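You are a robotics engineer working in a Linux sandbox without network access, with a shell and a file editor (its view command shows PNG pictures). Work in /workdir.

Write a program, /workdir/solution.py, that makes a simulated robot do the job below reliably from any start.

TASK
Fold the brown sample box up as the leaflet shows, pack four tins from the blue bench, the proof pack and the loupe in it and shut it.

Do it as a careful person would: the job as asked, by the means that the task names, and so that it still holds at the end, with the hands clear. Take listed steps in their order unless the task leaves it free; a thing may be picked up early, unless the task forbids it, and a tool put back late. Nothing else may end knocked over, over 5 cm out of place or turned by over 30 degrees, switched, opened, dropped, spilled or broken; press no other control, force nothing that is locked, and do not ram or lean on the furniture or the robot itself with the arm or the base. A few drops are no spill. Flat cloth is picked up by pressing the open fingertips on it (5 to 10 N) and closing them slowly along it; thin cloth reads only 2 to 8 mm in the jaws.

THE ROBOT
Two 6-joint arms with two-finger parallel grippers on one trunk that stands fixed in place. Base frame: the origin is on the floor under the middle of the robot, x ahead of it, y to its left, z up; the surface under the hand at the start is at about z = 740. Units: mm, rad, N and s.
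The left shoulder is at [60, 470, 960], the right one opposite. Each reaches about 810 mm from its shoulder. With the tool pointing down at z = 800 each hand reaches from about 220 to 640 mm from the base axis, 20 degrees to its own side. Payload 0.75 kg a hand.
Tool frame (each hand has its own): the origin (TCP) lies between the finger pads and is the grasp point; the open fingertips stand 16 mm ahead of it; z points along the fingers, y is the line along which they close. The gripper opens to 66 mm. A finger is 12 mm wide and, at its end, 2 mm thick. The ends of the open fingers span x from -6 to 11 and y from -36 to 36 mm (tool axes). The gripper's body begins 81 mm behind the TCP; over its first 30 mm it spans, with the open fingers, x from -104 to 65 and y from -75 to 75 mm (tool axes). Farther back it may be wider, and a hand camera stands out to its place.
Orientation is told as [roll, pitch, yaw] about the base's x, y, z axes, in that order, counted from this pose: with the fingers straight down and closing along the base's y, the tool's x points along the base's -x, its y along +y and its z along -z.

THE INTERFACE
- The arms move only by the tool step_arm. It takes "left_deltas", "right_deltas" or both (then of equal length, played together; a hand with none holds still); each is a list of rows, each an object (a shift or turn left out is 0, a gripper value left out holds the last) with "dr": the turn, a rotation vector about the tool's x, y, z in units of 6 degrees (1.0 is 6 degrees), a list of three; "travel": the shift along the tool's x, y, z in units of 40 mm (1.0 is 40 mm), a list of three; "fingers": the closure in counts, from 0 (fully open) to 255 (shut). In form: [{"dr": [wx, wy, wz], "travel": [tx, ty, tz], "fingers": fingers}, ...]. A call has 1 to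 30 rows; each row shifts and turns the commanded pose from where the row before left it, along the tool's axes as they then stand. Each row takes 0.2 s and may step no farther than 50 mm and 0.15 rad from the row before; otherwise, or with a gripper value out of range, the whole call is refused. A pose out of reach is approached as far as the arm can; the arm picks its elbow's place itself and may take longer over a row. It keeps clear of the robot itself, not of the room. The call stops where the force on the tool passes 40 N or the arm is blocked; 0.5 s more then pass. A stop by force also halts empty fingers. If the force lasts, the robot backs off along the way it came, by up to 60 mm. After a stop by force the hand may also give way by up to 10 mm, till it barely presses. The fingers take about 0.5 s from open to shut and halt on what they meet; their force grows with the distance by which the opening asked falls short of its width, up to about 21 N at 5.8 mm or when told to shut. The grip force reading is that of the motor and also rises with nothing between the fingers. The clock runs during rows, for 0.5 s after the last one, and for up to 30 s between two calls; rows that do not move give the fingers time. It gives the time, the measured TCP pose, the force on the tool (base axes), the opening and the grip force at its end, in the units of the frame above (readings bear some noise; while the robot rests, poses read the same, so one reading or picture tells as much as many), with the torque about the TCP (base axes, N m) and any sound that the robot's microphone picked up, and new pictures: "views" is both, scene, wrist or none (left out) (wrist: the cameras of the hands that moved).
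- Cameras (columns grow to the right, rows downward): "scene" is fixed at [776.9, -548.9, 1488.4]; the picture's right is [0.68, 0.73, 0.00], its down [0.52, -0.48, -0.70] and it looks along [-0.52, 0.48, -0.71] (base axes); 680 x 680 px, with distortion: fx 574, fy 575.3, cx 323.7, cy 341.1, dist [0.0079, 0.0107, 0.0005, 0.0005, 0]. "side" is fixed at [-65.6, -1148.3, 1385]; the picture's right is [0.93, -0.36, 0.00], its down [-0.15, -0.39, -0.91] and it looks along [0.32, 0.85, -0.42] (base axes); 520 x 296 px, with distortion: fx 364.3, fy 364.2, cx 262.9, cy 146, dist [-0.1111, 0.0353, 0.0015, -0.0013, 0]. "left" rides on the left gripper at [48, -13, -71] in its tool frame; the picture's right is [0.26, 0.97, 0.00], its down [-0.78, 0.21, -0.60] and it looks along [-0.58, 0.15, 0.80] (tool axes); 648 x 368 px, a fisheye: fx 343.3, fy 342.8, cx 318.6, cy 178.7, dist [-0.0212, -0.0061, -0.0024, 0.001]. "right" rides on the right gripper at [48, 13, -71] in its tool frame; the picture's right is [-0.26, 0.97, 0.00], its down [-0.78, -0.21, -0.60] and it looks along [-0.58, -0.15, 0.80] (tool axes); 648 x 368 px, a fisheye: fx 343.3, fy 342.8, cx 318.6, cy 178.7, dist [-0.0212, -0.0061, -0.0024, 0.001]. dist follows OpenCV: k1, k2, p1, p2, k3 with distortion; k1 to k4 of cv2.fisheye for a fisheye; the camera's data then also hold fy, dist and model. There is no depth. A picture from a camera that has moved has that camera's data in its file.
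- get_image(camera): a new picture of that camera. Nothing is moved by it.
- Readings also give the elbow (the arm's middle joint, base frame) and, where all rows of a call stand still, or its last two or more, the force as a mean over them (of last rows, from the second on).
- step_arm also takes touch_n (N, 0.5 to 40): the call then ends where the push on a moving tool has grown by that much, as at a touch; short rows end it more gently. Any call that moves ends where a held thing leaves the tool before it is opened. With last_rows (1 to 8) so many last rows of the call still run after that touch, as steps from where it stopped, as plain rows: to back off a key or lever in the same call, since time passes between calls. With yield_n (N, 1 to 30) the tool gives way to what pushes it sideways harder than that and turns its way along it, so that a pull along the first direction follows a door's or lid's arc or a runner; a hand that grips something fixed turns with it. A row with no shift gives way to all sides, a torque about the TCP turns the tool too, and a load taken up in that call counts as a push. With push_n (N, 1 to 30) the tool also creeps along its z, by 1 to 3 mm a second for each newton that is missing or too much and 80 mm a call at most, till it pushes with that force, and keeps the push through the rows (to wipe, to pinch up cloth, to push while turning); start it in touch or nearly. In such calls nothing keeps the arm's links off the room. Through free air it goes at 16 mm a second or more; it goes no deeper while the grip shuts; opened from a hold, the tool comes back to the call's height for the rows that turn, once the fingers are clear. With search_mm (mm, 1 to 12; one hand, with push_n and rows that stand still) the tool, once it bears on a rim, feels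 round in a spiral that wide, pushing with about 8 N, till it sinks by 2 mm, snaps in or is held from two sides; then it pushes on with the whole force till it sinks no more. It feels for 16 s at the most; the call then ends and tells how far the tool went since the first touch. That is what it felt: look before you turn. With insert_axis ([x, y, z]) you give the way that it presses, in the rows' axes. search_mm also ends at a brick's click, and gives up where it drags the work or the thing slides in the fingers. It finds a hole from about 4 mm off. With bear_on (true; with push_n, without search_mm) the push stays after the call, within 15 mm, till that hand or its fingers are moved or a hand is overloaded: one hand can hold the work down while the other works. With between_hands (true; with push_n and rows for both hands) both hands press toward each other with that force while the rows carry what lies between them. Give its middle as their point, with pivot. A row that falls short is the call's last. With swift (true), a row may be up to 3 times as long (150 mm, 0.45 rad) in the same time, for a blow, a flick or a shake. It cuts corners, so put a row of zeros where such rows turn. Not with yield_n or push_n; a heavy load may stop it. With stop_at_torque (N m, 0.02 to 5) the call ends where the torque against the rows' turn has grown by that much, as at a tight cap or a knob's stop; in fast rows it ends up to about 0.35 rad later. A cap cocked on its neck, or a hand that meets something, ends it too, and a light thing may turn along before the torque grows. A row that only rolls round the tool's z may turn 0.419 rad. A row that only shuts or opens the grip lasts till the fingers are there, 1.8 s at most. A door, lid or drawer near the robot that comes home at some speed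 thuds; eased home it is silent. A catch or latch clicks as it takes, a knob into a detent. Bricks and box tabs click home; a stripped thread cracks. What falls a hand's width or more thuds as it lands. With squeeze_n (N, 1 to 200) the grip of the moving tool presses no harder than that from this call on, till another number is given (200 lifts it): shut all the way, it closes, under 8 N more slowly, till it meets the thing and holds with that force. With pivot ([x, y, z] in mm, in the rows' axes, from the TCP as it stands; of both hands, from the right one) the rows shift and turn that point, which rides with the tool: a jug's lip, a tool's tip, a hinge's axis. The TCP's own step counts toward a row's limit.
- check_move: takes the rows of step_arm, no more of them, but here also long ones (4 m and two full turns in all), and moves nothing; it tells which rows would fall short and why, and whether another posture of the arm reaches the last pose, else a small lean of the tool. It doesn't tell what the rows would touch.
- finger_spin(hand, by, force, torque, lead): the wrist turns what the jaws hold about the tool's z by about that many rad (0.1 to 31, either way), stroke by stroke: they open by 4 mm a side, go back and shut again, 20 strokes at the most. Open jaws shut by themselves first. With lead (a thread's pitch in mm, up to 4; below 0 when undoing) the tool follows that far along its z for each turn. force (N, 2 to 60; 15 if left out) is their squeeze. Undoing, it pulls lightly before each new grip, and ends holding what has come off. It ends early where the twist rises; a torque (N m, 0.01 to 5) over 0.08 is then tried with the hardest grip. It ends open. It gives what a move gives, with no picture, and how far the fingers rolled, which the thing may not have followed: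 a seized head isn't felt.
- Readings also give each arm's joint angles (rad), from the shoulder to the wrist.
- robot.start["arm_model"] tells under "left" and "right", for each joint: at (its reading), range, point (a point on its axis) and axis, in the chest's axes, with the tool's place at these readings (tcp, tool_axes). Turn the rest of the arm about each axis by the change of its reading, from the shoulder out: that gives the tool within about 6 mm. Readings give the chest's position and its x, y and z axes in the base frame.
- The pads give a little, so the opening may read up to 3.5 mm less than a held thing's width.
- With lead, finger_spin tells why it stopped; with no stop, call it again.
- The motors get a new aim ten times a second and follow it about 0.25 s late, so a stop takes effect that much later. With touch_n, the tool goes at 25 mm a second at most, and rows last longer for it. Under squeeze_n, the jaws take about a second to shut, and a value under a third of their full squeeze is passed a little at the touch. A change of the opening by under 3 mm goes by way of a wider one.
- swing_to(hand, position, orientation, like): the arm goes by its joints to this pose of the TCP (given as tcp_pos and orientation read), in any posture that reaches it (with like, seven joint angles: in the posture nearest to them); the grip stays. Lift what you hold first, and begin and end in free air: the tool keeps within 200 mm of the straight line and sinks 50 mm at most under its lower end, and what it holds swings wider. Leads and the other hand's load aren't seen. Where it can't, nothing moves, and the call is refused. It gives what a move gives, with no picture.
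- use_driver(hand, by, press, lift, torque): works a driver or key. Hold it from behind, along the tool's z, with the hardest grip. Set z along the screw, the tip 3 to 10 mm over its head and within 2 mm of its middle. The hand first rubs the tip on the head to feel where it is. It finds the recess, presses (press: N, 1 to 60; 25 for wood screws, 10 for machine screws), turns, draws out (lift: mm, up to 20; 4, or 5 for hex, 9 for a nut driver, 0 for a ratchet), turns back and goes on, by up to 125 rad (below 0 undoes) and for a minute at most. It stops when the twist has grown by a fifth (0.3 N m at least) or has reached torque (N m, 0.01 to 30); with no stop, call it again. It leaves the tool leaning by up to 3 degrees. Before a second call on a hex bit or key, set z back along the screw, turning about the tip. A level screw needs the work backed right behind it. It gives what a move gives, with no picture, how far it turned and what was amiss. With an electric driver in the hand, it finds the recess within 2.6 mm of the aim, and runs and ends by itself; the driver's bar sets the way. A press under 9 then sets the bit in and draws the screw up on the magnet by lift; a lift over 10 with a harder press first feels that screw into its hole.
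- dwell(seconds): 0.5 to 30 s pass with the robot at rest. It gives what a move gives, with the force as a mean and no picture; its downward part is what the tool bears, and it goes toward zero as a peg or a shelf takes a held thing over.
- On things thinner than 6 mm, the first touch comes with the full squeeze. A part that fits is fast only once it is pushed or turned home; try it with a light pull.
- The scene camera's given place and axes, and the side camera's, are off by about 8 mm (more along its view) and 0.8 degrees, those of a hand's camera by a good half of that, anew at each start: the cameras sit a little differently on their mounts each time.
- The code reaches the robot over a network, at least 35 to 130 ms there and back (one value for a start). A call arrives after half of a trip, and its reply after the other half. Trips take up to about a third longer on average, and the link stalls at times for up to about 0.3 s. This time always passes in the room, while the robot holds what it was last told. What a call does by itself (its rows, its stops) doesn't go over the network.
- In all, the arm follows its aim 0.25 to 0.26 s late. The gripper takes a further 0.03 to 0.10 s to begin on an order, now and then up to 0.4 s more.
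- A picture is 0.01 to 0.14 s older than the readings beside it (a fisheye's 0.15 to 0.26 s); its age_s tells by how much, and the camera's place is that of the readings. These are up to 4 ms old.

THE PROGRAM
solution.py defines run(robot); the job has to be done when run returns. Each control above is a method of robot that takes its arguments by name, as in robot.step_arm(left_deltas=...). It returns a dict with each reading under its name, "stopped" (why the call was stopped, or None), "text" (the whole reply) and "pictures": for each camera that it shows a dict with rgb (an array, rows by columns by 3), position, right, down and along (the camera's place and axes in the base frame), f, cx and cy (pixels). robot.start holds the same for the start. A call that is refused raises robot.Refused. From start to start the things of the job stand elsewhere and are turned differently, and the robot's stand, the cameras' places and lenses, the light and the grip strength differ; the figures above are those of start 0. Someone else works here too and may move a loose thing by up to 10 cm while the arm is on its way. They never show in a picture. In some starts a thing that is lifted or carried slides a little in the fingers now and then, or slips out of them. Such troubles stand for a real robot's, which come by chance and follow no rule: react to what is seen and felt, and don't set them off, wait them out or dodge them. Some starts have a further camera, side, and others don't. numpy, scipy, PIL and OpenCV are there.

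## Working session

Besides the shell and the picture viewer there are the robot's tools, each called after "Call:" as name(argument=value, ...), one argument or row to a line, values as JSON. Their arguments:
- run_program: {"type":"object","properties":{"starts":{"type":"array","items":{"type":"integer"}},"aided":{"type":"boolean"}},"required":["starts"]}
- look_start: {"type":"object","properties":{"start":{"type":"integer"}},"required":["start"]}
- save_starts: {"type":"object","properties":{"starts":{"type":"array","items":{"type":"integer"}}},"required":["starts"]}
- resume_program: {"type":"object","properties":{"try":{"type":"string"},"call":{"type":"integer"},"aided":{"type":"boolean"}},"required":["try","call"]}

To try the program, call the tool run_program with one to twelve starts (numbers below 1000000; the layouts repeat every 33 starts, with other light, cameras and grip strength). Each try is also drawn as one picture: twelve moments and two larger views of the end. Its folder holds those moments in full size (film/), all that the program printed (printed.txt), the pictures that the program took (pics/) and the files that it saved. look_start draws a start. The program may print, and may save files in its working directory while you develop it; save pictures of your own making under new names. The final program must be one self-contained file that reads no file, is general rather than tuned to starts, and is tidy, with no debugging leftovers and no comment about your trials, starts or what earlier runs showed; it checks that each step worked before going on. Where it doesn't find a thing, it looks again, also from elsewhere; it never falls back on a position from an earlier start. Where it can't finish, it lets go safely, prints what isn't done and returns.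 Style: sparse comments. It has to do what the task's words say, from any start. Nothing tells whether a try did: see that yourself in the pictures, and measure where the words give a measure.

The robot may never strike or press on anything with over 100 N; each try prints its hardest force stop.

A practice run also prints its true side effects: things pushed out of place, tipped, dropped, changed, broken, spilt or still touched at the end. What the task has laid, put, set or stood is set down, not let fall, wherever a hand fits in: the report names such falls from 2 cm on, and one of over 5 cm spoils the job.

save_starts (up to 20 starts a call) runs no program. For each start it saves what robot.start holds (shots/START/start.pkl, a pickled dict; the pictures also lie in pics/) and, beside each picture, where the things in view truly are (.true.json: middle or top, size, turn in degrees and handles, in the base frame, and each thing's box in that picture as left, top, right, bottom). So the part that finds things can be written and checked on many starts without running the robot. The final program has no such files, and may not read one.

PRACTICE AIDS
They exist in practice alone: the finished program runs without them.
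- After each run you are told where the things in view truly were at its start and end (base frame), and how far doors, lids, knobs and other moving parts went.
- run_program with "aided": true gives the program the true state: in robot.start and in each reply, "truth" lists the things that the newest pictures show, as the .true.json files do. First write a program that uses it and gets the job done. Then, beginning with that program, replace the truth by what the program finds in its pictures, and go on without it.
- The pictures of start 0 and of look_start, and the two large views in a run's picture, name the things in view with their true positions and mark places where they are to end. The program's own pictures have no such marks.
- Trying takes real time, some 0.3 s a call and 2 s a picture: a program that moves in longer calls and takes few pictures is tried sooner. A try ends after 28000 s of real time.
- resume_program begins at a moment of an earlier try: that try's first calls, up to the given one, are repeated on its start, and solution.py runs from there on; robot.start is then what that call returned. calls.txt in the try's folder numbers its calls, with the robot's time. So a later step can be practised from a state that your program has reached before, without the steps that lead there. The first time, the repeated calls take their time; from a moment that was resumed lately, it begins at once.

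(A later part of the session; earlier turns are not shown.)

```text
truly, parts that move: brown sample box left lid wing turns from 90 (shut) to 0 (open) degrees: 0 at the start, 0 to 134 on the way, 87.3 at the end; brown sample box lid turns from 90 (shut) to 0 (open) degrees: 0 at the start, -6.5 to 92.3 on the way, 92.3 at the end; brown sample box lid flap turns from 90 (shut) to 0 (open) degrees: 0 at the start, -14.2 to 129.7 on the way, 87.9 at the end; brown sample box left back ear turns from 90 (shut) to 0 (open) degrees: 0 at the start, -27.2 to 152.9 on the way, 90 at the end; brown sample box back wall turns from 90 (shut) to 0 (open) degrees: -0 at the start, -1 to 90.6 on the way, 90.2 at the end; brown sample box left side turns from 90 (shut) to 0 (open) degrees: 0 at the start, -0.1 to 145.8 on the way, 89.6 at the end; brown sample box right lid wing turns from 90 (shut) to 0 (open) degrees: 0 at the start, -0.2 to 130.2 on the way, 87 at the end; brown sample box left front ear turns from 90 (shut) to 0 (open) degrees: -0 at the start, -27.3 to 108.4 on the way, 89.6 at the end
Attempt 1 to pack thing 2 of 6 failed: stopped in row 4 (right hand): the held thing left the tool; the commanded pose is now the measured one
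Attempt 1 to pack thing 4 of 6 failed: stopped in row 10 (left hand): the held thing left the tool; the commanded pose is now the measured one
The box is folded, packed and shut.

start 3307: the program ran to its end; ended at 1041 s after 478 calls; force stops 0; side effects: none; picture: runs/087_start3307/film.png
truly, at the start (base frame, mm): brown sample box middle [403.0, -24.0, 741.0], turned 16.0 degrees; tin middle [531.0, 290.0, 749.0], turned 142.0 degrees; brown sample box inside top [403.0, -22.0, 743.0], turned 16.0 degrees; tin middle [421.0, 328.0, 749.0], turned -118.0 degrees; tin middle [303.0, -222.0, 749.0], turned 82.0 degrees; tin middle [470.0, -241.0, 749.0], turned -42.0 degrees; proof pack middle [541.0, -270.0, 749.0], turned -94.0 degrees; loupe middle [323.0, 421.0, 749.0], turned -98.0 degrees; brown sample box lid middle [348.0, 172.0, 741.0], turned to -0.0 degrees (shut 90.0, open 0.0); brown sample box left side middle [288.0, -56.0, 741.0], turned to 0.0 degrees (shut 90.0, open 0.0); brown sample box lid flap middle [322.0, 263.0, 741.0], turned to 0.0 degrees (shut 90.0, open 0.0); brown sample box right lid wing middle [452.0, 205.0, 741.0], turned to 0.0 degrees (shut 90.0, open 0.0); brown sample box left front ear middle [318.0, -159.0, 741.0], turned to -0.0 degrees (shut 90.0, open 0.0); brown sample box left back ear middle [261.0, 44.0, 741.0], turned to 0.0 degrees (shut 90.0, open 0.0); brown sample box back wall middle [375.0, 77.0, 741.0], turned to -0.0 degrees (shut 90.0, open 0.0); brown sample box left lid wing middle [242.0, 145.0, 741.0], turned to 0.0 degrees (shut 90.0, open 0.0)
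truly, at the end (base frame, mm): brown sample box middle [380.0, -19.0, 741.0], turned -2.0 degrees; tin middle [323.0, -37.0, 752.0], turned 54.0 degrees; brown sample box inside top [381.0, -17.0, 743.0], turned -2.0 degrees; tin middle [436.0, -44.0, 752.0], turned -64.0 degrees; tin middle [382.0, 13.0, 752.0], turned 175.0 degrees; tin middle [334.0, 14.0, 752.0], turned -93.0 degrees; proof pack middle [380.0, -44.0, 752.0], turned -93.0 degrees; loupe middle [428.0, 12.0, 752.0], turned -128.0 degrees; brown sample box wall top middle [378.0, -97.0, 787.0], turned to 89.4 degrees (shut 90.0, open 0.0); brown sample box front wall middle [378.0, -100.0, 764.0], turned to 89.3 degrees (shut 90.0, open 0.0); brown sample box inner wall middle [378.0, -93.0, 764.0], turned to 89.6 degrees (shut 90.0, open 0.0); brown sample box left front ear middle [310.0, -95.0, 764.0], turned to 89.6 degrees (shut 90.0, open 0.0); brown sample box lid flap middle [378.0, -90.0, 762.0], turned to 88.0 degrees (shut 90.0, open 0.0); brown sample box right front ear middle [446.0, -99.0, 764.0], turned to 89.6 degrees (shut 90.0, open 0.0); brown sample box back wall middle [383.0, 63.0, 764.0], turned to 90.2 degrees (shut 90.0, open 0.0); brown sample box left back ear middle [312.0, 62.0, 764.0], turned to 90.0 degrees (shut 90.0, open 0.0)
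truly, parts that move: brown sample box lid turns from 90 (shut) to 0 (open) degrees: -0 at the start, -6.8 to 92.3 on the way, 92.3 at the end; brown sample box left side turns from 90 (shut) to 0 (open) degrees: 0 at the start, 0 to 146.5 on the way, 89.6 at the end; brown sample box lid flap turns from 90 (shut) to 0 (open) degrees: 0 at the start, -27.4 to 130.4 on the way, 88 at the end; brown sample box right lid wing turns from 90 (shut) to 0 (open) degrees: 0 at the start, 0 to 135 on the way, 86.9 at the end; brown sample box left front ear turns from 90 (shut) to 0 (open) degrees: -0 at the start, -27.9 to 106.5 on the way, 89.6 at the end; brown sample box left back ear turns from 90 (shut) to 0 (open) degrees: 0 at the start, -27.9 to 154.8 on the way, 90 at the end; brown sample box back wall turns from 90 (shut) to 0 (open) degrees: -0 at the start, -0.8 to 90.6 on the way, 90.2 at the end; brown sample box left lid wing turns from 90 (shut) to 0 (open) degrees: 0 at the start, 0 to 135.6 on the way, 87.3 at the end
The box is folded, packed and shut.

start 3310: the program ran to its end; ended at 1045 s after 483 calls; force stops 0; side effects: none; picture: runs/087_start3310/film.png
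truly, at the start (base frame, mm): brown sample box middle [436.0, 19.0, 741.0], turned 29.0 degrees; tin middle [389.0, -225.0, 749.0], turned -172.0 degrees; brown sample box inside top [435.0, 20.0, 743.0], turned 29.0 degrees; tin middle [566.0, -263.0, 749.0], turned -61.0 degrees; tin middle [308.0, 397.0, 749.0], turned -81.0 degrees; tin middle [565.0, 314.0, 749.0], turned -72.0 degrees; proof pack middle [405.0, -308.0, 749.0], turned 78.0 degrees; loupe middle [406.0, 395.0, 749.0], turned -40.0 degrees; brown sample box right lid wing middle [429.0, 252.0, 741.0], turned to 0.0 degrees (shut 90.0, open 0.0); brown sample box lid middle [336.0, 196.0, 741.0], turned to -0.0 degrees (shut 90.0, open 0.0); brown sample box lid flap middle [289.0, 278.0, 741.0], turned to 0.0 degrees (shut 90.0, open 0.0); brown sample box back wall middle [385.0, 110.0, 741.0], turned to -0.0 degrees (shut 90.0, open 0.0); brown sample box right back ear middle [488.0, 168.0, 741.0], turned to 0.0 degrees (shut 90.0, open 0.0); brown sample box left lid wing middle [239.0, 145.0, 741.0], turned to 0.0 degrees (shut 90.0, open 0.0); brown sample box left back ear middle [281.0, 51.0, 741.0], turned to 0.0 degrees (shut 90.0, open 0.0); brown sample box left side middle [332.0, -40.0, 741.0], turned to 0.0 degrees (shut 90.0, open 0.0)
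truly, at the end (base frame, mm): brown sample box middle [364.0, -6.0, 741.0], turned 1.0 degrees; tin middle [307.0, -29.0, 752.0], turned -171.0 degrees; brown sample box inside top [364.0, -4.0, 743.0], turned 1.0 degrees; tin middle [421.0, -29.0, 752.0], turned -60.0 degrees; tin middle [367.0, 24.0, 752.0], turned -124.0 degrees; tin middle [415.0, 23.0, 752.0], turned -103.0 degrees; proof pack middle [364.0, -36.0, 752.0], turned 91.0 degrees; loupe middle [319.0, 25.0, 752.0], turned -122.0 degrees; brown sample box wall top middle [365.0, -85.0, 786.0], turned to 90.7 degrees (shut 90.0, open 0.0); brown sample box front wall middle [365.0, -88.0, 764.0], turned to 89.3 degrees (shut 90.0, open 0.0); brown sample box inner wall middle [365.0, -81.0, 764.0], turned to 88.4 degrees (shut 90.0, open 0.0); brown sample box left front ear middle [297.0, -85.0, 764.0], turned to 89.6 degrees (shut 90.0, open 0.0); brown sample box lid flap middle [365.0, -77.0, 762.0], turned to 87.6 degrees (shut 90.0, open 0.0); brown sample box back wall middle [363.0, 75.0, 764.0], turned to 89.9 degrees (shut 90.0, open 0.0); brown sample box right front ear middle [433.0, -84.0, 764.0], turned to 89.6 degrees (shut 90.0, open 0.0); brown sample box left back ear middle [292.0, 71.0, 764.0], turned to 90.0 degrees (shut 90.0, open 0.0)
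truly, parts that move: brown sample box right lid wing turns from 90 (shut) to 0 (open) degrees: 0 at the start, 0 to 135.3 on the way, 87.4 at the end; brown sample box lid turns from 90 (shut) to 0 (open) degrees: -0 at the start, -7.6 to 92.6 on the way, 92.6 at the end; brown sample box lid flap turns from 90 (shut) to 0 (open) degrees: 0 at the start, -27.6 to 129.7 on the way, 87.6 at the end; brown sample box back wall turns from 90 (shut) to 0 (open) degrees: -0 at the start, -1.3 to 90.6 on the way, 89.9 at the end; brown sample box right back ear turns from 90 (shut) to 0 (open) degrees: 0 at the start, -16.9 to 152.6 on the way, 90 at the end; brown sample box left lid wing turns from 90 (shut) to 0 (open) degrees: 0 at the start, 0 to 135.9 on the way, 87.7 at the end; brown sample box left back ear turns from 90 (shut) to 0 (open) degrees: 0 at the start, -27.6 to 154.2 on the way, 90 at the end; brown sample box left side turns from 90 (shut) to 0 (open) degrees: 0 at the start, 0 to 146 on the way, 90.1 at the end
The box is folded, packed and shut.

start 3313: the program ran to its end; ended at 1172 s after 553 calls; force stops 0; side effects: none; picture: runs/087_start3313/film.png
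truly, at the start (base frame, mm): brown sample box middle [421.0, -56.0, 741.0], turned 17.0 degrees; tin middle [491.0, -318.0, 749.0], turned 19.0 degrees; brown sample box inside top [421.0, -54.0, 743.0], turned 17.0 degrees; tin middle [400.0, -405.0, 749.0], turned 118.0 degrees; tin middle [529.0, 277.0, 749.0], turned -127.0 degrees; tin middle [369.0, 352.0, 749.0], turned -92.0 degrees; proof pack middle [287.0, -257.0, 749.0], turned 149.0 degrees; loupe middle [288.0, 303.0, 749.0], turned 40.0 degrees; brown sample box lid middle [363.0, 139.0, 741.0], turned to 0.0 degrees (shut 90.0, open 0.0); brown sample box left lid wing middle [258.0, 111.0, 741.0], turned to 0.0 degrees (shut 90.0, open 0.0); brown sample box back wall middle [391.0, 44.0, 741.0], turned to -0.0 degrees (shut 90.0, open 0.0); brown sample box lid flap middle [336.0, 230.0, 741.0], turned to 0.0 degrees (shut 90.0, open 0.0); brown sample box left back ear middle [278.0, 10.0, 741.0], turned to 0.0 degrees (shut 90.0, open 0.0); brown sample box right lid wing middle [467.0, 173.0, 741.0], turned to 0.0 degrees (shut 90.0, open 0.0); brown sample box right back ear middle [506.0, 77.0, 741.0], turned to 0.0 degrees (shut 90.0, open 0.0); brown sample box left side middle [307.0, -90.0, 741.0], turned to 0.0 degrees (shut 90.0, open 0.0)
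truly, at the end (base frame, mm): brown sample box middle [379.0, -32.0, 741.0], turned -1.0 degrees; tin middle [437.0, 7.0, 752.0], turned -76.0 degrees; brown sample box inside top [379.0, -30.0, 743.0], turned -1.0 degrees; tin middle [436.0, -52.0, 752.0], turned 24.0 degrees; tin middle [319.0, -53.0, 752.0], turned 117.0 degrees; tin middle [382.0, 0.0, 752.0], turned -162.0 degrees; proof pack middle [380.0, -57.0, 752.0], turned 180.0 degrees; brown sample box wall top middle [379.0, -110.0, 787.0], turned to 89.2 degrees (shut 90.0, open 0.0); brown sample box front wall middle [379.0, -113.0, 764.0], turned to 89.3 degrees (shut 90.0, open 0.0); brown sample box inner wall middle [379.0, -106.0, 765.0], turned to 89.9 degrees (shut 90.0, open 0.0); brown sample box left front ear middle [311.0, -109.0, 764.0], turned to 89.6 degrees (shut 90.0, open 0.0); brown sample box lid flap middle [379.0, -102.0, 762.0], turned to 86.0 degrees (shut 90.0, open 0.0); brown sample box right front ear middle [447.0, -111.0, 764.0], turned to 89.6 degrees (shut 90.0, open 0.0); scrap tray middle [410.0, 475.0, 752.0], turned -93.0 degrees; brown sample box back wall middle [380.0, 51.0, 764.0], turned to 88.6 degrees (shut 90.0, open 0.0); brown sample box lid middle [379.0, -25.0, 783.0], turned to 93.9 degrees (shut 90.0, open 0.0)
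truly, parts that move: brown sample box lid turns from 90 (shut) to 0 (open) degrees: 0 at the start, -6.2 to 93.9 on the way, 93.9 at the end; brown sample box left lid wing turns from 90 (shut) to 0 (open) degrees: 0 at the start, 0 to 135.8 on the way, 87.4 at the end; brown sample box back wall turns from 90 (shut) to 0 (open) degrees: -0 at the start, -0.1 to 90.6 on the way, 88.6 at the end; brown sample box lid flap turns from 90 (shut) to 0 (open) degrees: 0 at the start, -23.8 to 129.9 on the way, 86 at the end; brown sample box left back ear turns from 90 (shut) to 0 (open) degrees: 0 at the start, -29.7 to 153.4 on the way, 90.1 at the end; brown sample box right lid wing turns from 90 (shut) to 0 (open) degrees: 0 at the start, 0 to 134.4 on the way, 86.9 at the end; brown sample box right back ear turns from 90 (shut) to 0 (open) degrees: 0 at the start, -14.7 to 153.4 on the way, 89.5 at the end; brown sample box left side turns from 90 (shut) to 0 (open) degrees: 0 at the start, -1 to 147 on the way, 89.7 at the end
The box is folded, packed and shut.

start 3316: the program ran to its end; ended at 1209 s after 530 calls; force stops 1, the hardest at 40 N; side effects: none; picture: runs/087_start3316/film.png
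truly, at the start (base frame, mm): brown sample box middle [423.0, -80.0, 741.0], turned -4.0 degrees; tin middle [582.0, -312.0, 749.0], turned 145.0 degrees; brown sample box inside top [423.0, -78.0, 743.0], turned -4.0 degrees; tin middle [466.0, 364.0, 749.0], turned 9.0 degrees; tin middle [335.0, 287.0, 749.0], turned 63.0 degrees; tin middle [369.0, -359.0, 749.0], turned -8.0 degrees; proof pack middle [496.0, -331.0, 749.0], turned 78.0 degrees; loupe middle [588.0, 229.0, 749.0], turned 152.0 degrees; brown sample box front wall middle [416.0, -184.0, 741.0], turned to -0.0 degrees (shut 90.0, open 0.0); brown sample box wall top middle [415.0, -210.0, 741.0], turned to -0.0 degrees (shut 90.0, open 0.0); brown sample box inner wall middle [413.0, -235.0, 741.0], turned to 0.0 degrees (shut 90.0, open 0.0); brown sample box left front ear middle [297.0, -178.0, 741.0], turned to -0.0 degrees (shut 90.0, open 0.0); brown sample box left side middle [304.0, -72.0, 741.0], turned to 0.0 degrees (shut 90.0, open 0.0); brown sample box left lid wing middle [328.0, 133.0, 741.0], turned to 0.0 degrees (shut 90.0, open 0.0); brown sample box right front ear middle [535.0, -195.0, 741.0], turned to -0.0 degrees (shut 90.0, open 0.0); brown sample box left back ear middle [312.0, 32.0, 741.0], turned to 0.0 degrees (shut 90.0, open 0.0)
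truly, at the end (base frame, mm): brown sample box middle [369.0, -14.0, 741.0], turned -2.0 degrees; tin middle [326.0, 258.0, 749.0], turned 63.0 degrees; brown sample box inside top [369.0, -13.0, 743.0], turned -2.0 degrees; tin middle [423.0, -38.0, 752.0], turned -4.0 degrees; tin middle [314.0, -33.0, 752.0], turned 137.0 degrees; tin middle [419.0, 18.0, 752.0], turned -42.0 degrees; proof pack middle [367.0, -43.0, 752.0], turned 88.0 degrees; loupe middle [372.0, 7.0, 752.0], turned 90.0 degrees; brown sample box lid flap middle [377.0, 267.0, 782.0], turned to 74.4 degrees (shut 90.0, open 0.0); brown sample box left lid wing middle [279.0, 192.0, 772.0], turned to 79.3 degrees (shut 90.0, open 0.0); brown sample box lid middle [374.0, 188.0, 755.0], turned to -0.1 degrees (shut 90.0, open 0.0); brown sample box right lid wing middle [470.0, 186.0, 772.0], turned to 78.4 degrees (shut 90.0, open 0.0); brown sample box wall top middle [366.0, -93.0, 787.0], turned to 88.7 degrees (shut 90.0, open 0.0); brown sample box front wall middle [366.0, -96.0, 764.0], turned to 89.3 degrees (shut 90.0, open 0.0); brown sample box inner wall middle [367.0, -89.0, 765.0], turned to 90.4 degrees (shut 90.0, open 0.0); brown sample box left front ear middle [298.0, -91.0, 764.0], turned to 89.6 degrees (shut 90.0, open 0.0)
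truly, parts that move: brown sample box front wall turns from 90 (shut) to 0 (open) degrees: -0 at the start, -0 to 90.5 on the way, 89.3 at the end; brown sample box wall top turns from 90 (shut) to 0 (open) degrees: -0 at the start, -0 to 97.2 on the way, 88.7 at the end; brown sample box inner wall turns from 90 (shut) to 0 (open) degrees: 0 at the start, 0 to 109.7 on the way, 90.4 at the end; brown sample box left front ear turns from 90 (shut) to 0 (open) degrees: -0 at the start, -29 to 105.8 on the way, 89.6 at the end; brown sample box left side turns from 90 (shut) to 0 (open) degrees: 0 at the start, 0 to 146.9 on the way, 89.2 at the end; brown sample box left lid wing turns from 90 (shut) to 0 (open) degrees: 0 at the start, 0 to 135.6 on the way, 79.3 at the end; brown sample box right front ear turns from 90 (shut) to 0 (open) degrees: -0 at the start, -17.3 to 107.2 on the way, 89.6 at the end; brown sample box left back ear turns from 90 (shut) to 0 (open) degrees: 0 at the start, -29 to 154.8 on the way, 90 at the end
Attempt 1 to pack thing 5 of 6 failed: the tin is not in the jaws
Attempt 2 to pack thing 5 of 6 failed: stopped in row 3 (left hand): the force on the tool passed its limit at 40 N (the readings are from after the stop); the commanded pose is now the measured one
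Attempt 1 to pack thing 6 of 6 failed: the tin is gone from its place
Attempt 2 to pack thing 6 of 6 failed: a finger came down on the tin
Attempt 3 to pack thing 6 of 6 failed: not found: tin
Attempt 4 to pack thing 6 of 6 failed: not found: tin
Attempt 5 to pack thing 6 of 6 failed: the tin is out of reach
Not done: pack thing 6 of 6; shut the lid; push the box in from the edge of the bench

start 3319: the program ran to its end; ended at 1057 s after 493 calls; force stops 0; side effects: none; picture: runs/087_start3319/film.png
truly, at the start (base frame, mm): brown sample box middle [358.0, 60.0, 741.0], turned -27.0 degrees; tin middle [286.0, -179.0, 749.0], turned -71.0 degrees; brown sample box inside top [359.0, 62.0, 743.0], turned -27.0 degrees; tin middle [307.0, 417.0, 749.0], turned 166.0 degrees; tin middle [462.0, -210.0, 749.0], turned -80.0 degrees; tin middle [469.0, 504.0, 749.0], turned -92.0 degrees; proof pack middle [366.0, -188.0, 749.0], turned 73.0 degrees; loupe middle [449.0, 432.0, 749.0], turned -77.0 degrees; brown sample box wall top middle [299.0, -56.0, 741.0], turned to -0.0 degrees (shut 90.0, open 0.0); brown sample box inner wall middle [288.0, -78.0, 741.0], turned to 0.0 degrees (shut 90.0, open 0.0); brown sample box front wall middle [311.0, -33.0, 741.0], turned to -0.0 degrees (shut 90.0, open 0.0); brown sample box left front ear middle [204.0, 19.0, 741.0], turned to -0.0 degrees (shut 90.0, open 0.0); brown sample box right front ear middle [416.0, -89.0, 741.0], turned to -0.0 degrees (shut 90.0, open 0.0); brown sample box left side middle [252.0, 114.0, 741.0], turned to 0.0 degrees (shut 90.0, open 0.0); brown sample box right side middle [464.0, 7.0, 741.0], turned to 0.0 degrees (shut 90.0, open 0.0); brown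 sample box back wall middle [405.0, 153.0, 741.0], turned to -0.0 degrees (shut 90.0, open 0.0)
truly, at the end (base frame, mm): brown sample box middle [372.0, -5.0, 741.0], turned 1.0 degrees; tin middle [315.0, -29.0, 752.0], turned -91.0 degrees; brown sample box inside top [372.0, -4.0, 743.0], turned 1.0 degrees; tin middle [430.0, -29.0, 752.0], turned -93.0 degrees; tin middle [372.0, 27.0, 752.0], turned -130.0 degrees; tin middle [425.0, 30.0, 752.0], turned -55.0 degrees; proof pack middle [371.0, -34.0, 752.0], turned 92.0 degrees; loupe middle [324.0, 19.0, 752.0], turned -65.0 degrees; brown sample box wall top middle [374.0, -84.0, 787.0], turned to 89.8 degrees (shut 90.0, open 0.0); brown sample box front wall middle [374.0, -87.0, 764.0], turned to 89.3 degrees (shut 90.0, open 0.0); brown sample box back wall middle [371.0, 76.0, 764.0], turned to 90.2 degrees (shut 90.0, open 0.0); brown sample box inner wall middle [374.0, -80.0, 764.0], turned to 89.3 degrees (shut 90.0, open 0.0); brown sample box left front ear middle [306.0, -85.0, 764.0], turned to 89.6 degrees (shut 90.0, open 0.0); brown sample box lid flap middle [374.0, -77.0, 762.0], turned to 88.0 degrees (shut 90.0, open 0.0); brown sample box left back ear middle [300.0, 71.0, 764.0], turned to 90.0 degrees (shut 90.0, open 0.0); brown sample box right front ear middle [442.0, -83.0, 764.0], turned to 89.6 degrees (shut 90.0, open 0.0)
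truly, parts that move: brown sample box wall top turns from 90 (shut) to 0 (open) degrees: -0 at the start, -0 to 97.2 on the way, 89.8 at the end; brown sample box inner wall turns from 90 (shut) to 0 (open) degrees: 0 at the start, 0 to 109.3 on the way, 89.3 at the end; brown sample box front wall turns from 90 (shut) to 0 (open) degrees: -0 at the start, -0.1 to 90.5 on the way, 89.3 at the end; brown sample box left front ear turns from 90 (shut) to 0 (open) degrees: -0 at the start, -27.9 to 106.2 on the way, 89.6 at the end; brown sample box right front ear turns from 90 (shut) to 0 (open) degrees: -0 at the start, -13.9 to 107 on the way, 89.6 at the end; brown sample box left side turns from 90 (shut) to 0 (open) degrees: 0 at the start, 0 to 146.1 on the way, 89.7 at the end; brown sample box right side turns from 90 (shut) to 0 (open) degrees: 0 at the start, -0.2 to 141.1 on the way, 89.4 at the end; brown sample box back wall turns from 90 (shut) to 0 (open) degrees: -0 at the start, -1.1 to 90.6 on the way, 90.2 at the end
The box is folded, packed and shut.

start 3322: the program ran to its end; ended at 1233 s after 579 calls; force stops 1, the hardest at 40 N; side effects: none; picture: runs/087_start3322/film.png
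truly, at the start (base frame, mm): brown sample box middle [356.0, -171.0, 741.0], turned -8.0 degrees; tin middle [472.0, -370.0, 749.0], turned -177.0 degrees; brown sample box inside top [356.0, -170.0, 743.0], turned -8.0 degrees; tin middle [537.0, 209.0, 749.0], turned 0.0 degrees; tin middle [368.0, 218.0, 749.0], turned -88.0 degrees; tin middle [344.0, -429.0, 749.0], turned -59.0 degrees; proof pack middle [461.0, -458.0, 749.0], turned 10.0 degrees; loupe middle [372.0, 307.0, 749.0], turned -156.0 degrees; brown sample box right front ear middle [458.0, -294.0, 741.0], turned to -0.0 degrees (shut 90.0, open 0.0); brown sample box lid middle [386.0, 30.0, 741.0], turned to 0.0 degrees (shut 90.0, open 0.0); brown sample box left lid wing middle [278.0, 49.0, 741.0], turned to 0.0 degrees (shut 90.0, open 0.0); brown sample box lid flap middle [400.0, 123.0, 741.0], turned to 0.0 degrees (shut 90.0, open 0.0); leaflet middle [664.0, -208.0, 873.0], turned -105.0 degrees; brown sample box inner wall middle [333.0, -325.0, 741.0], turned to 0.0 degrees (shut 90.0, open 0.0); brown sample box wall top middle [337.0, -300.0, 741.0], turned to -0.0 degrees (shut 90.0, open 0.0); brown sample box front wall middle [341.0, -274.0, 741.0], turned to -0.0 degrees (shut 90.0, open 0.0)
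truly, at the end (base frame, mm): brown sample box middle [376.0, -25.0, 741.0], turned -1.0 degrees; tin middle [377.0, 9.0, 752.0], turned -58.0 degrees; brown sample box inside top [376.0, -24.0, 743.0], turned -1.0 degrees; tin middle [422.0, 8.0, 752.0], turned -120.0 degrees; tin middle [434.0, -47.0, 752.0], turned -171.0 degrees; tin middle [322.0, -43.0, 752.0], turned -67.0 degrees; proof pack middle [375.0, -53.0, 752.0], turned 89.0 degrees; loupe middle [329.0, 7.0, 752.0], turned -104.0 degrees; brown sample box wall top middle [375.0, -104.0, 787.0], turned to 84.6 degrees (shut 90.0, open 0.0); scrap tray middle [410.0, 425.0, 752.0], turned -93.0 degrees; brown sample box front wall middle [375.0, -107.0, 764.0], turned to 89.4 degrees (shut 90.0, open 0.0); brown sample box inner wall middle [375.0, -100.0, 765.0], turned to 94.4 degrees (shut 90.0, open 0.0); brown sample box left front ear middle [307.0, -103.0, 764.0], turned to 89.6 degrees (shut 90.0, open 0.0); brown sample box lid flap middle [375.0, -96.0, 762.0], turned to 87.4 degrees (shut 90.0, open 0.0); brown sample box right front ear middle [443.0, -105.0, 764.0], turned to 89.6 degrees (shut 90.0, open 0.0); brown sample box back wall middle [378.0, 56.0, 764.0], turned to 89.7 degrees (shut 90.0, open 0.0)
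truly, parts that move: brown sample box right front ear turns from 90 (shut) to 0 (open) degrees: -0 at the start, -14.2 to 108.4 on the way, 89.6 at the end; brown sample box lid turns from 90 (shut) to 0 (open) degrees: 0 at the start, -7.4 to 92.8 on the way, 92.8 at the end; brown sample box left lid wing turns from 90 (shut) to 0 (open) degrees: 0 at the start, 0 to 135.2 on the way, 86.9 at the end; brown sample box lid flap turns from 90 (shut) to 0 (open) degrees: 0 at the start, -32.9 to 126.7 on the way, 87.4 at the end; brown sample box inner wall turns from 90 (shut) to 0 (open) degrees: 0 at the start, 0 to 125.6 on the way, 94.4 at the end; brown sample box wall top turns from 90 (shut) to 0 (open) degrees: -0 at the start, -0 to 94.7 on the way, 84.6 at the end; brown sample box front wall turns from 90 (shut) to 0 (open) degrees: -0 at the start, -0 to 90.7 on the way, 89.4 at the end; brown sample box left front ear turns from 90 (shut) to 0 (open) degrees: -0 at the start, -27.9 to 108.7 on the way, 89.6 at the end
Attempt 1 to roll the inner wall over failed: it does not close on the ears
Attempt 2 to roll the inner wall over failed: stopped in row 13 (right hand): the force on the tool passed its limit at 40 N (the readings are from after the stop); the commanded pose is now the measured one
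The box is folded, packed and shut.

start 3325: the program ran to its end; ended at 1057 s after 478 calls; force stops 0; side effects: none; picture: runs/087_start3325/film.png
truly, at the start (base frame, mm): brown sample box middle [407.0, -64.0, 741.0], turned -6.0 degrees; tin middle [429.0, 394.0, 749.0], turned 36.0 degrees; brown sample box inside top [408.0, -62.0, 743.0], turned -6.0 degrees; tin middle [531.0, -332.0, 749.0], turned -44.0 degrees; tin middle [374.0, -305.0, 749.0], turned -108.0 degrees; tin middle [551.0, 365.0, 749.0], turned 170.0 degrees; proof pack middle [456.0, -315.0, 749.0], turned -69.0 degrees; loupe middle [348.0, 290.0, 749.0], turned -139.0 degrees; brown sample box left lid wing middle [321.0, 153.0, 741.0], turned to 0.0 degrees (shut 90.0, open 0.0); brown sample box left back ear middle [300.0, 52.0, 741.0], turned to 0.0 degrees (shut 90.0, open 0.0); brown sample box lid middle [429.0, 138.0, 741.0], turned to 0.0 degrees (shut 90.0, open 0.0); brown sample box back wall middle [419.0, 40.0, 741.0], turned to -0.0 degrees (shut 90.0, open 0.0); brown sample box lid flap middle [440.0, 233.0, 741.0], turned to 0.0 degrees (shut 90.0, open 0.0); brown sample box left side middle [289.0, -51.0, 741.0], turned to 0.0 degrees (shut 90.0, open 0.0); brown sample box left front ear middle [277.0, -157.0, 741.0], turned to -0.0 degrees (shut 90.0, open 0.0); brown sample box front wall middle [396.0, -167.0, 741.0], turned to -0.0 degrees (shut 90.0, open 0.0)
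truly, at the end (base frame, mm): brown sample box middle [373.0, -8.0, 741.0], turned 2.0 degrees; tin middle [319.0, -28.0, 752.0], turned -110.0 degrees; brown sample box inside top [373.0, -7.0, 743.0], turned 2.0 degrees; tin middle [431.0, -28.0, 752.0], turned -49.0 degrees; tin middle [321.0, 32.0, 752.0], turned -50.0 degrees; tin middle [417.0, 29.0, 752.0], turned 144.0 degrees; proof pack middle [374.0, -34.0, 752.0], turned -89.0 degrees; loupe middle [372.0, 25.0, 752.0], turned -141.0 degrees; brown sample box wall top middle [376.0, -87.0, 787.0], turned to 90.1 degrees (shut 90.0, open 0.0); brown sample box front wall middle [376.0, -90.0, 764.0], turned to 89.3 degrees (shut 90.0, open 0.0); brown sample box inner wall middle [376.0, -83.0, 764.0], turned to 89.0 degrees (shut 90.0, open 0.0); brown sample box left front ear middle [308.0, -89.0, 764.0], turned to 89.6 degrees (shut 90.0, open 0.0); brown sample box lid flap middle [375.0, -80.0, 762.0], turned to 88.0 degrees (shut 90.0, open 0.0); brown sample box right front ear middle [444.0, -84.0, 764.0], turned to 89.6 degrees (shut 90.0, open 0.0); brown sample box back wall middle [370.0, 73.0, 764.0], turned to 90.2 degrees (shut 90.0, open 0.0); brown sample box left back ear middle [299.0, 67.0, 764.0], turned to 90.0 degrees (shut 90.0, open 0.0)
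truly, parts that move: brown sample box left lid wing turns from 90 (shut) to 0 (open) degrees: 0 at the start, 0 to 136.5 on the way, 87.4 at the end; brown sample box left back ear turns from 90 (shut) to 0 (open) degrees: 0 at the start, -30 to 154 on the way, 90 at the end; brown sample box lid turns from 90 (shut) to 0 (open) degrees: 0 at the start, -7 to 92.3 on the way, 92.3 at the end; brown sample box back wall turns from 90 (shut) to 0 (open) degrees: -0 at the start, -0.9 to 90.6 on the way, 90.2 at the end; brown sample box lid flap turns from 90 (shut) to 0 (open) degrees: 0 at the start, -24.2 to 129 on the way, 88 at the end; brown sample box left side turns from 90 (shut) to 0 (open) degrees: 0 at the start, 0 to 147.1 on the way, 89.7 at the end; brown sample box left front ear turns from 90 (shut) to 0 (open) degrees: -0 at the start, -30.1 to 107.8 on the way, 89.6 at the end; brown sample box front wall turns from 90 (shut) to 0 (open) degrees: -0 at the start, -0 to 90.5 on the way, 89.3 at the end
The box is folded, packed and shut.

start 3328: the program ran to its end; ended at 1238 s after 579 calls; force stops 0; side effects: none; picture: runs/087_start3328/film.png
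truly, at the start (base frame, mm): brown sample box middle [497.0, 35.0, 741.0], turned -13.0 degrees; tin middle [355.0, 345.0, 749.0], turned 75.0 degrees; brown sample box inside top [498.0, 36.0, 743.0], turned -13.0 degrees; tin middle [358.0, -219.0, 749.0], turned -2.0 degrees; tin middle [582.0, -286.0, 749.0], turned 20.0 degrees; tin middle [507.0, 405.0, 749.0], turned -74.0 degrees; proof pack middle [508.0, -221.0, 749.0], turned -85.0 degrees; loupe middle [357.0, 448.0, 749.0], turned 31.0 degrees; brown sample box left front ear middle [357.0, -42.0, 741.0], turned to -0.0 degrees (shut 90.0, open 0.0); brown sample box left back ear middle [406.0, 163.0, 741.0], turned to 0.0 degrees (shut 90.0, open 0.0); brown sample box left side middle [382.0, 62.0, 741.0], turned to 0.0 degrees (shut 90.0, open 0.0); brown sample box left lid wing middle [439.0, 260.0, 741.0], turned to 0.0 degrees (shut 90.0, open 0.0); brown sample box inner wall middle [461.0, -117.0, 741.0], turned to 0.0 degrees (shut 90.0, open 0.0); brown sample box wall top middle [467.0, -92.0, 741.0], turned to -0.0 degrees (shut 90.0, open 0.0); brown sample box front wall middle [473.0, -67.0, 741.0], turned to -0.0 degrees (shut 90.0, open 0.0); brown sample box back wall middle [522.0, 136.0, 741.0], turned to -0.0 degrees (shut 90.0, open 0.0)
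truly, at the end (base frame, mm): brown sample box middle [422.0, 4.0, 741.0], turned 2.0 degrees; tin middle [420.0, 37.0, 752.0], turned 119.0 degrees; brown sample box inside top [422.0, 6.0, 743.0], turned 2.0 degrees; tin middle [362.0, -18.0, 752.0], turned -17.0 degrees; tin middle [474.0, -16.0, 752.0], turned 11.0 degrees; tin middle [373.0, 43.0, 752.0], turned -94.0 degrees; proof pack middle [425.0, -21.0, 752.0], turned -89.0 degrees; loupe middle [468.0, 38.0, 752.0], turned -97.0 degrees; brown sample box wall top middle [425.0, -74.0, 787.0], turned to 90.2 degrees (shut 90.0, open 0.0); brown sample box left front ear middle [358.0, -77.0, 763.0], turned to 89.6 degrees (shut 90.0, open 0.0); brown sample box left back ear middle [349.0, 80.0, 763.0], turned to 90.0 degrees (shut 90.0, open 0.0); brown sample box back wall middle [419.0, 87.0, 764.0], turned to 87.5 degrees (shut 90.0, open 0.0); brown sample box front wall middle [425.0, -78.0, 764.0], turned to 89.4 degrees (shut 90.0, open 0.0); brown sample box inner wall middle [425.0, -70.0, 764.0], turned to 88.9 degrees (shut 90.0, open 0.0); brown sample box lid flap middle [425.0, -66.0, 762.0], turned to 84.7 degrees (shut 90.0, open 0.0); brown sample box right back ear middle [490.0, 85.0, 764.0], turned to 89.4 degrees (shut 90.0, open 0.0)
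truly, parts that move: brown sample box left front ear turns from 90 (shut) to 0 (open) degrees: -0 at the start, -38.5 to 109.7 on the way, 89.6 at the end; brown sample box left back ear turns from 90 (shut) to 0 (open) degrees: 0 at the start, -38.4 to 154.9 on the way, 90 at the end; brown sample box left side turns from 90 (shut) to 0 (open) degrees: 0 at the start, 0 to 149 on the way, 91.7 at the end; brown sample box left lid wing turns from 90 (shut) to 0 (open) degrees: 0 at the start, 0 to 136.5 on the way, 87.9 at the end; brown sample box inner wall turns from 90 (shut) to 0 (open) degrees: 0 at the start, 0 to 109.6 on the way, 88.9 at the end; brown sample box wall top turns from 90 (shut) to 0 (open) degrees: -0 at the start, -0 to 96.8 on the way, 90.2 at the end; brown sample box front wall turns from 90 (shut) to 0 (open) degrees: -0 at the start, -0 to 90.4 on the way, 89.4 at the end; brown sample box back wall turns from 90 (shut) to 0 (open) degrees: -0 at the start, -0.9 to 90.6 on the way, 87.5 at the end
The box is folded, packed and shut.

start 3331: the program ran to its end; ended at 1232 s after 561 calls; force stops 1, the hardest at 40 N; side effects: none; picture: runs/087_start3331/film.png
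truly, at the start (base frame, mm): brown sample box middle [371.0, -102.0, 741.0], turned 38.0 degrees; tin middle [414.0, -388.0, 749.0], turned 10.0 degrees; brown sample box inside top [370.0, -100.0, 743.0], turned 38.0 degrees; tin middle [586.0, -280.0, 749.0], turned -64.0 degrees; tin middle [460.0, 196.0, 749.0], turned 97.0 degrees; tin middle [295.0, 361.0, 749.0], turned -24.0 degrees; proof pack middle [327.0, -384.0, 749.0], turned -44.0 degrees; loupe middle [549.0, 306.0, 749.0], turned 30.0 degrees; brown sample box right back ear middle [402.0, 53.0, 741.0], turned to 0.0 degrees (shut 90.0, open 0.0); brown sample box right lid wing middle [332.0, 128.0, 741.0], turned to 0.0 degrees (shut 90.0, open 0.0); brown sample box back wall middle [307.0, -19.0, 741.0], turned to -0.0 degrees (shut 90.0, open 0.0); brown sample box lid middle [247.0, 60.0, 741.0], turned to -0.0 degrees (shut 90.0, open 0.0); brown sample box left front ear middle [341.0, -259.0, 741.0], turned to -0.0 degrees (shut 90.0, open 0.0); brown sample box front wall middle [434.0, -184.0, 741.0], turned to -0.0 degrees (shut 90.0, open 0.0); brown sample box left side middle [276.0, -174.0, 741.0], turned to 0.0 degrees (shut 90.0, open 0.0); brown sample box wall top middle [450.0, -205.0, 741.0], turned to -0.0 degrees (shut 90.0, open 0.0)
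truly, at the end (base frame, mm): brown sample box middle [368.0, -21.0, 741.0], turned 1.0 degrees; tin middle [367.0, 13.0, 752.0], turned 165.0 degrees; brown sample box inside top [368.0, -19.0, 743.0], turned 1.0 degrees; tin middle [425.0, -37.0, 752.0], turned -60.0 degrees; tin middle [314.0, -35.0, 752.0], turned 8.0 degrees; tin middle [315.0, 13.0, 752.0], turned -54.0 degrees; proof pack middle [366.0, -49.0, 752.0], turned -90.0 degrees; loupe middle [414.0, 19.0, 752.0], turned -97.0 degrees; brown sample box wall top middle [369.0, -99.0, 787.0], turned to 88.7 degrees (shut 90.0, open 0.0); brown sample box front wall middle [369.0, -102.0, 764.0], turned to 89.3 degrees (shut 90.0, open 0.0); brown sample box inner wall middle [369.0, -95.0, 765.0], turned to 90.4 degrees (shut 90.0, open 0.0); brown sample box left front ear middle [300.0, -100.0, 764.0], turned to 89.6 degrees (shut 90.0, open 0.0); brown sample box lid flap middle [369.0, -92.0, 762.0], turned to 88.0 degrees (shut 90.0, open 0.0); scrap tray middle [410.0, 475.0, 752.0], turned -93.0 degrees; brown sample box right front ear middle [437.0, -98.0, 764.0], turned to 89.6 degrees (shut 90.0, open 0.0); brown sample box back wall middle [367.0, 61.0, 764.0], turned to 90.2 degrees (shut 90.0, open 0.0)
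truly, parts that move: brown sample box right back ear turns from 90 (shut) to 0 (open) degrees: 0 at the start, -14.4 to 152.9 on the way, 89.7 at the end; brown sample box right lid wing turns from 90 (shut) to 0 (open) degrees: 0 at the start, -1.2 to 135.5 on the way, 86.9 at the end; brown sample box back wall turns from 90 (shut) to 0 (open) degrees: -0 at the start, -0.1 to 90.6 on the way, 90.2 at the end; brown sample box lid turns from 90 (shut) to 0 (open) degrees: -0 at the start, -6 to 92.3 on the way, 92.3 at the end; brown sample box left front ear turns from 90 (shut) to 0 (open) degrees: -0 at the start, -27.9 to 111.4 on the way, 89.6 at the end; brown sample box front wall turns from 90 (shut) to 0 (open) degrees: -0 at the start, -0 to 92.5 on the way, 89.3 at the end; brown sample box left side turns from 90 (shut) to 0 (open) degrees: 0 at the start, -0.7 to 146.3 on the way, 89.2 at the end; brown sample box wall top turns from 90 (shut) to 0 (open) degrees: -0 at the start, -0 to 97.9 on the way, 88.7 at the end
Attempt 1 to roll the inner wall over failed: stopped in row 20 (left hand): the force on the tool passed its limit at 40 N (the readings are from after the stop); the commanded pose is now the measured one
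Attempt 1 to pack thing 1 of 6 failed: the proof pack is not in the jaws
The box is folded, packed and shut.
```

```bash
cd /workdir
cat mk.py; python3 mk.py last=10 tries=1 spy=9; python3 - <<'EOF'
from PIL import Image
im=Image.open('/workdir/runs/087_start3316/film.png');print(im.size)
EOF
ls runs/087_start3316/pics | grep png | tail -150 | tr '\n' ' '
```

```text
# mk.py final | mk.py [last=N] [tries=N] [run=047_start33 step=K]
import sys,pickle,base64
o=dict(a.split('=') for a in sys.argv[1:] if '=' in a)
s=''.join(open(f'src/{f}.py').read() for f in('kin','arms','sight','things','bench','job'))
if 'final' not in sys.argv:
    st=None
    if 'run' in o:
        call,b=pickle.load(open(f"runs/{o['run']}/states.pkl",'rb'))[int(o['step'])];st=base64.b64encode(b);print('resume at call',call)
    s+=open('src/dev.py').read()+f"STATE={st!r}\nLAST={o.get('last',99)}\nSPIED=[{o.get('spy','')}]\n"+(f"TRIES={o['tries']}\n" if 'tries' in o else '')
    AT=None
    if 'at' in o:
        J=[j for j in pickle.load(open(f"runs/{o.get('jrun',o['run'])}/jrec.pkl",'rb')) if j[0]==int(o['at'])][0];AT=base64.b64encode(pickle.dumps(J));print('resume at',J[0])
    s+=f"AT={AT!r}\n"
    if 'add' in o: s+=open(o['add']).read()
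open('solution.py','w').write(s)
(1280, 1000)
225_scene.png 233_right.png 233_scene.png 265_right.png 265_scene.png 294_right.png 294_scene.png 315_left.png 315_scene.png 324_left.png 324_scene.png 333_left.png 333_scene.png 353_left.png 353_scene.png 356_right.png 356_scene.png 359_right.png 374_right.png 374_scene.png 377_right.png 393_right.png 393_scene.png 396_right.png 411_right.png 411_scene.png 414_left.png 428_left.png 428_scene.png 431_left.png 444_left.png 444_right.png 444_scene.png 445_right.png 445_scene.png 446_left.png 446_right.png 447_left.png 447_right.png 447_scene.png 448_left.png 448_right.png 449_left.png 449_right.png 450_left.png 450_right.png 450_scene.png 451_left.png 451_right.png 454_left.png 468_left.png 468_right.png 468_scene.png 469_left.png 469_scene.png 470_left.png 470_right.png 471_left.png 471_right.png 471_scene.png 472_left.png 472_right.png 473_left.png 473_right.png 474_left.png 474_right.png 474_scene.png 475_left.png 475_right.png 478_left.png 493_left.png 493_scene.png 496_left.png 504_left.png 504_right.png 504_scene.png 505_right.png 505_scene.png 506_left.png 506_right.png 507_left.png 507_right.png 507_scene.png 508_left.png 508_right.png 509_left.png 509_right.png 510_left.png 510_right.png 510_scene.png 511_left.png 511_right.png 514_left.png 526_left.png 526_right.png 526_scene.png 527_left.png 527_scene.png 528_left.png 528_right.png 529_left.png 529_right.png 529_scene.png 530_left.png 530_right.png 531_left.png 531_right.png 532_left.png 532_right.png 532_scene.png 533_left.png 533_right.png 540_left.png 540_right.png 540_scene.png 541_right.png 541_scene.png 542_left.png 542_right.png 543_left.png 543_right.png 543_scene.png 544_left.png 544_right.png 545_left.png 545_right.png 546_left.png 546_right.png 546_scene.png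 547_left.png 547_right.png 554_left.png 554_right.png 554_scene.png 555_left.png 555_scene.png 556_left.png 556_right.png 557_left.png 557_right.png 557_scene.png 558_left.png 558_right.png 559_left.png 559_right.png 560_left.png 560_right.png 560_scene.png 561_left.png 561_right.png 
```

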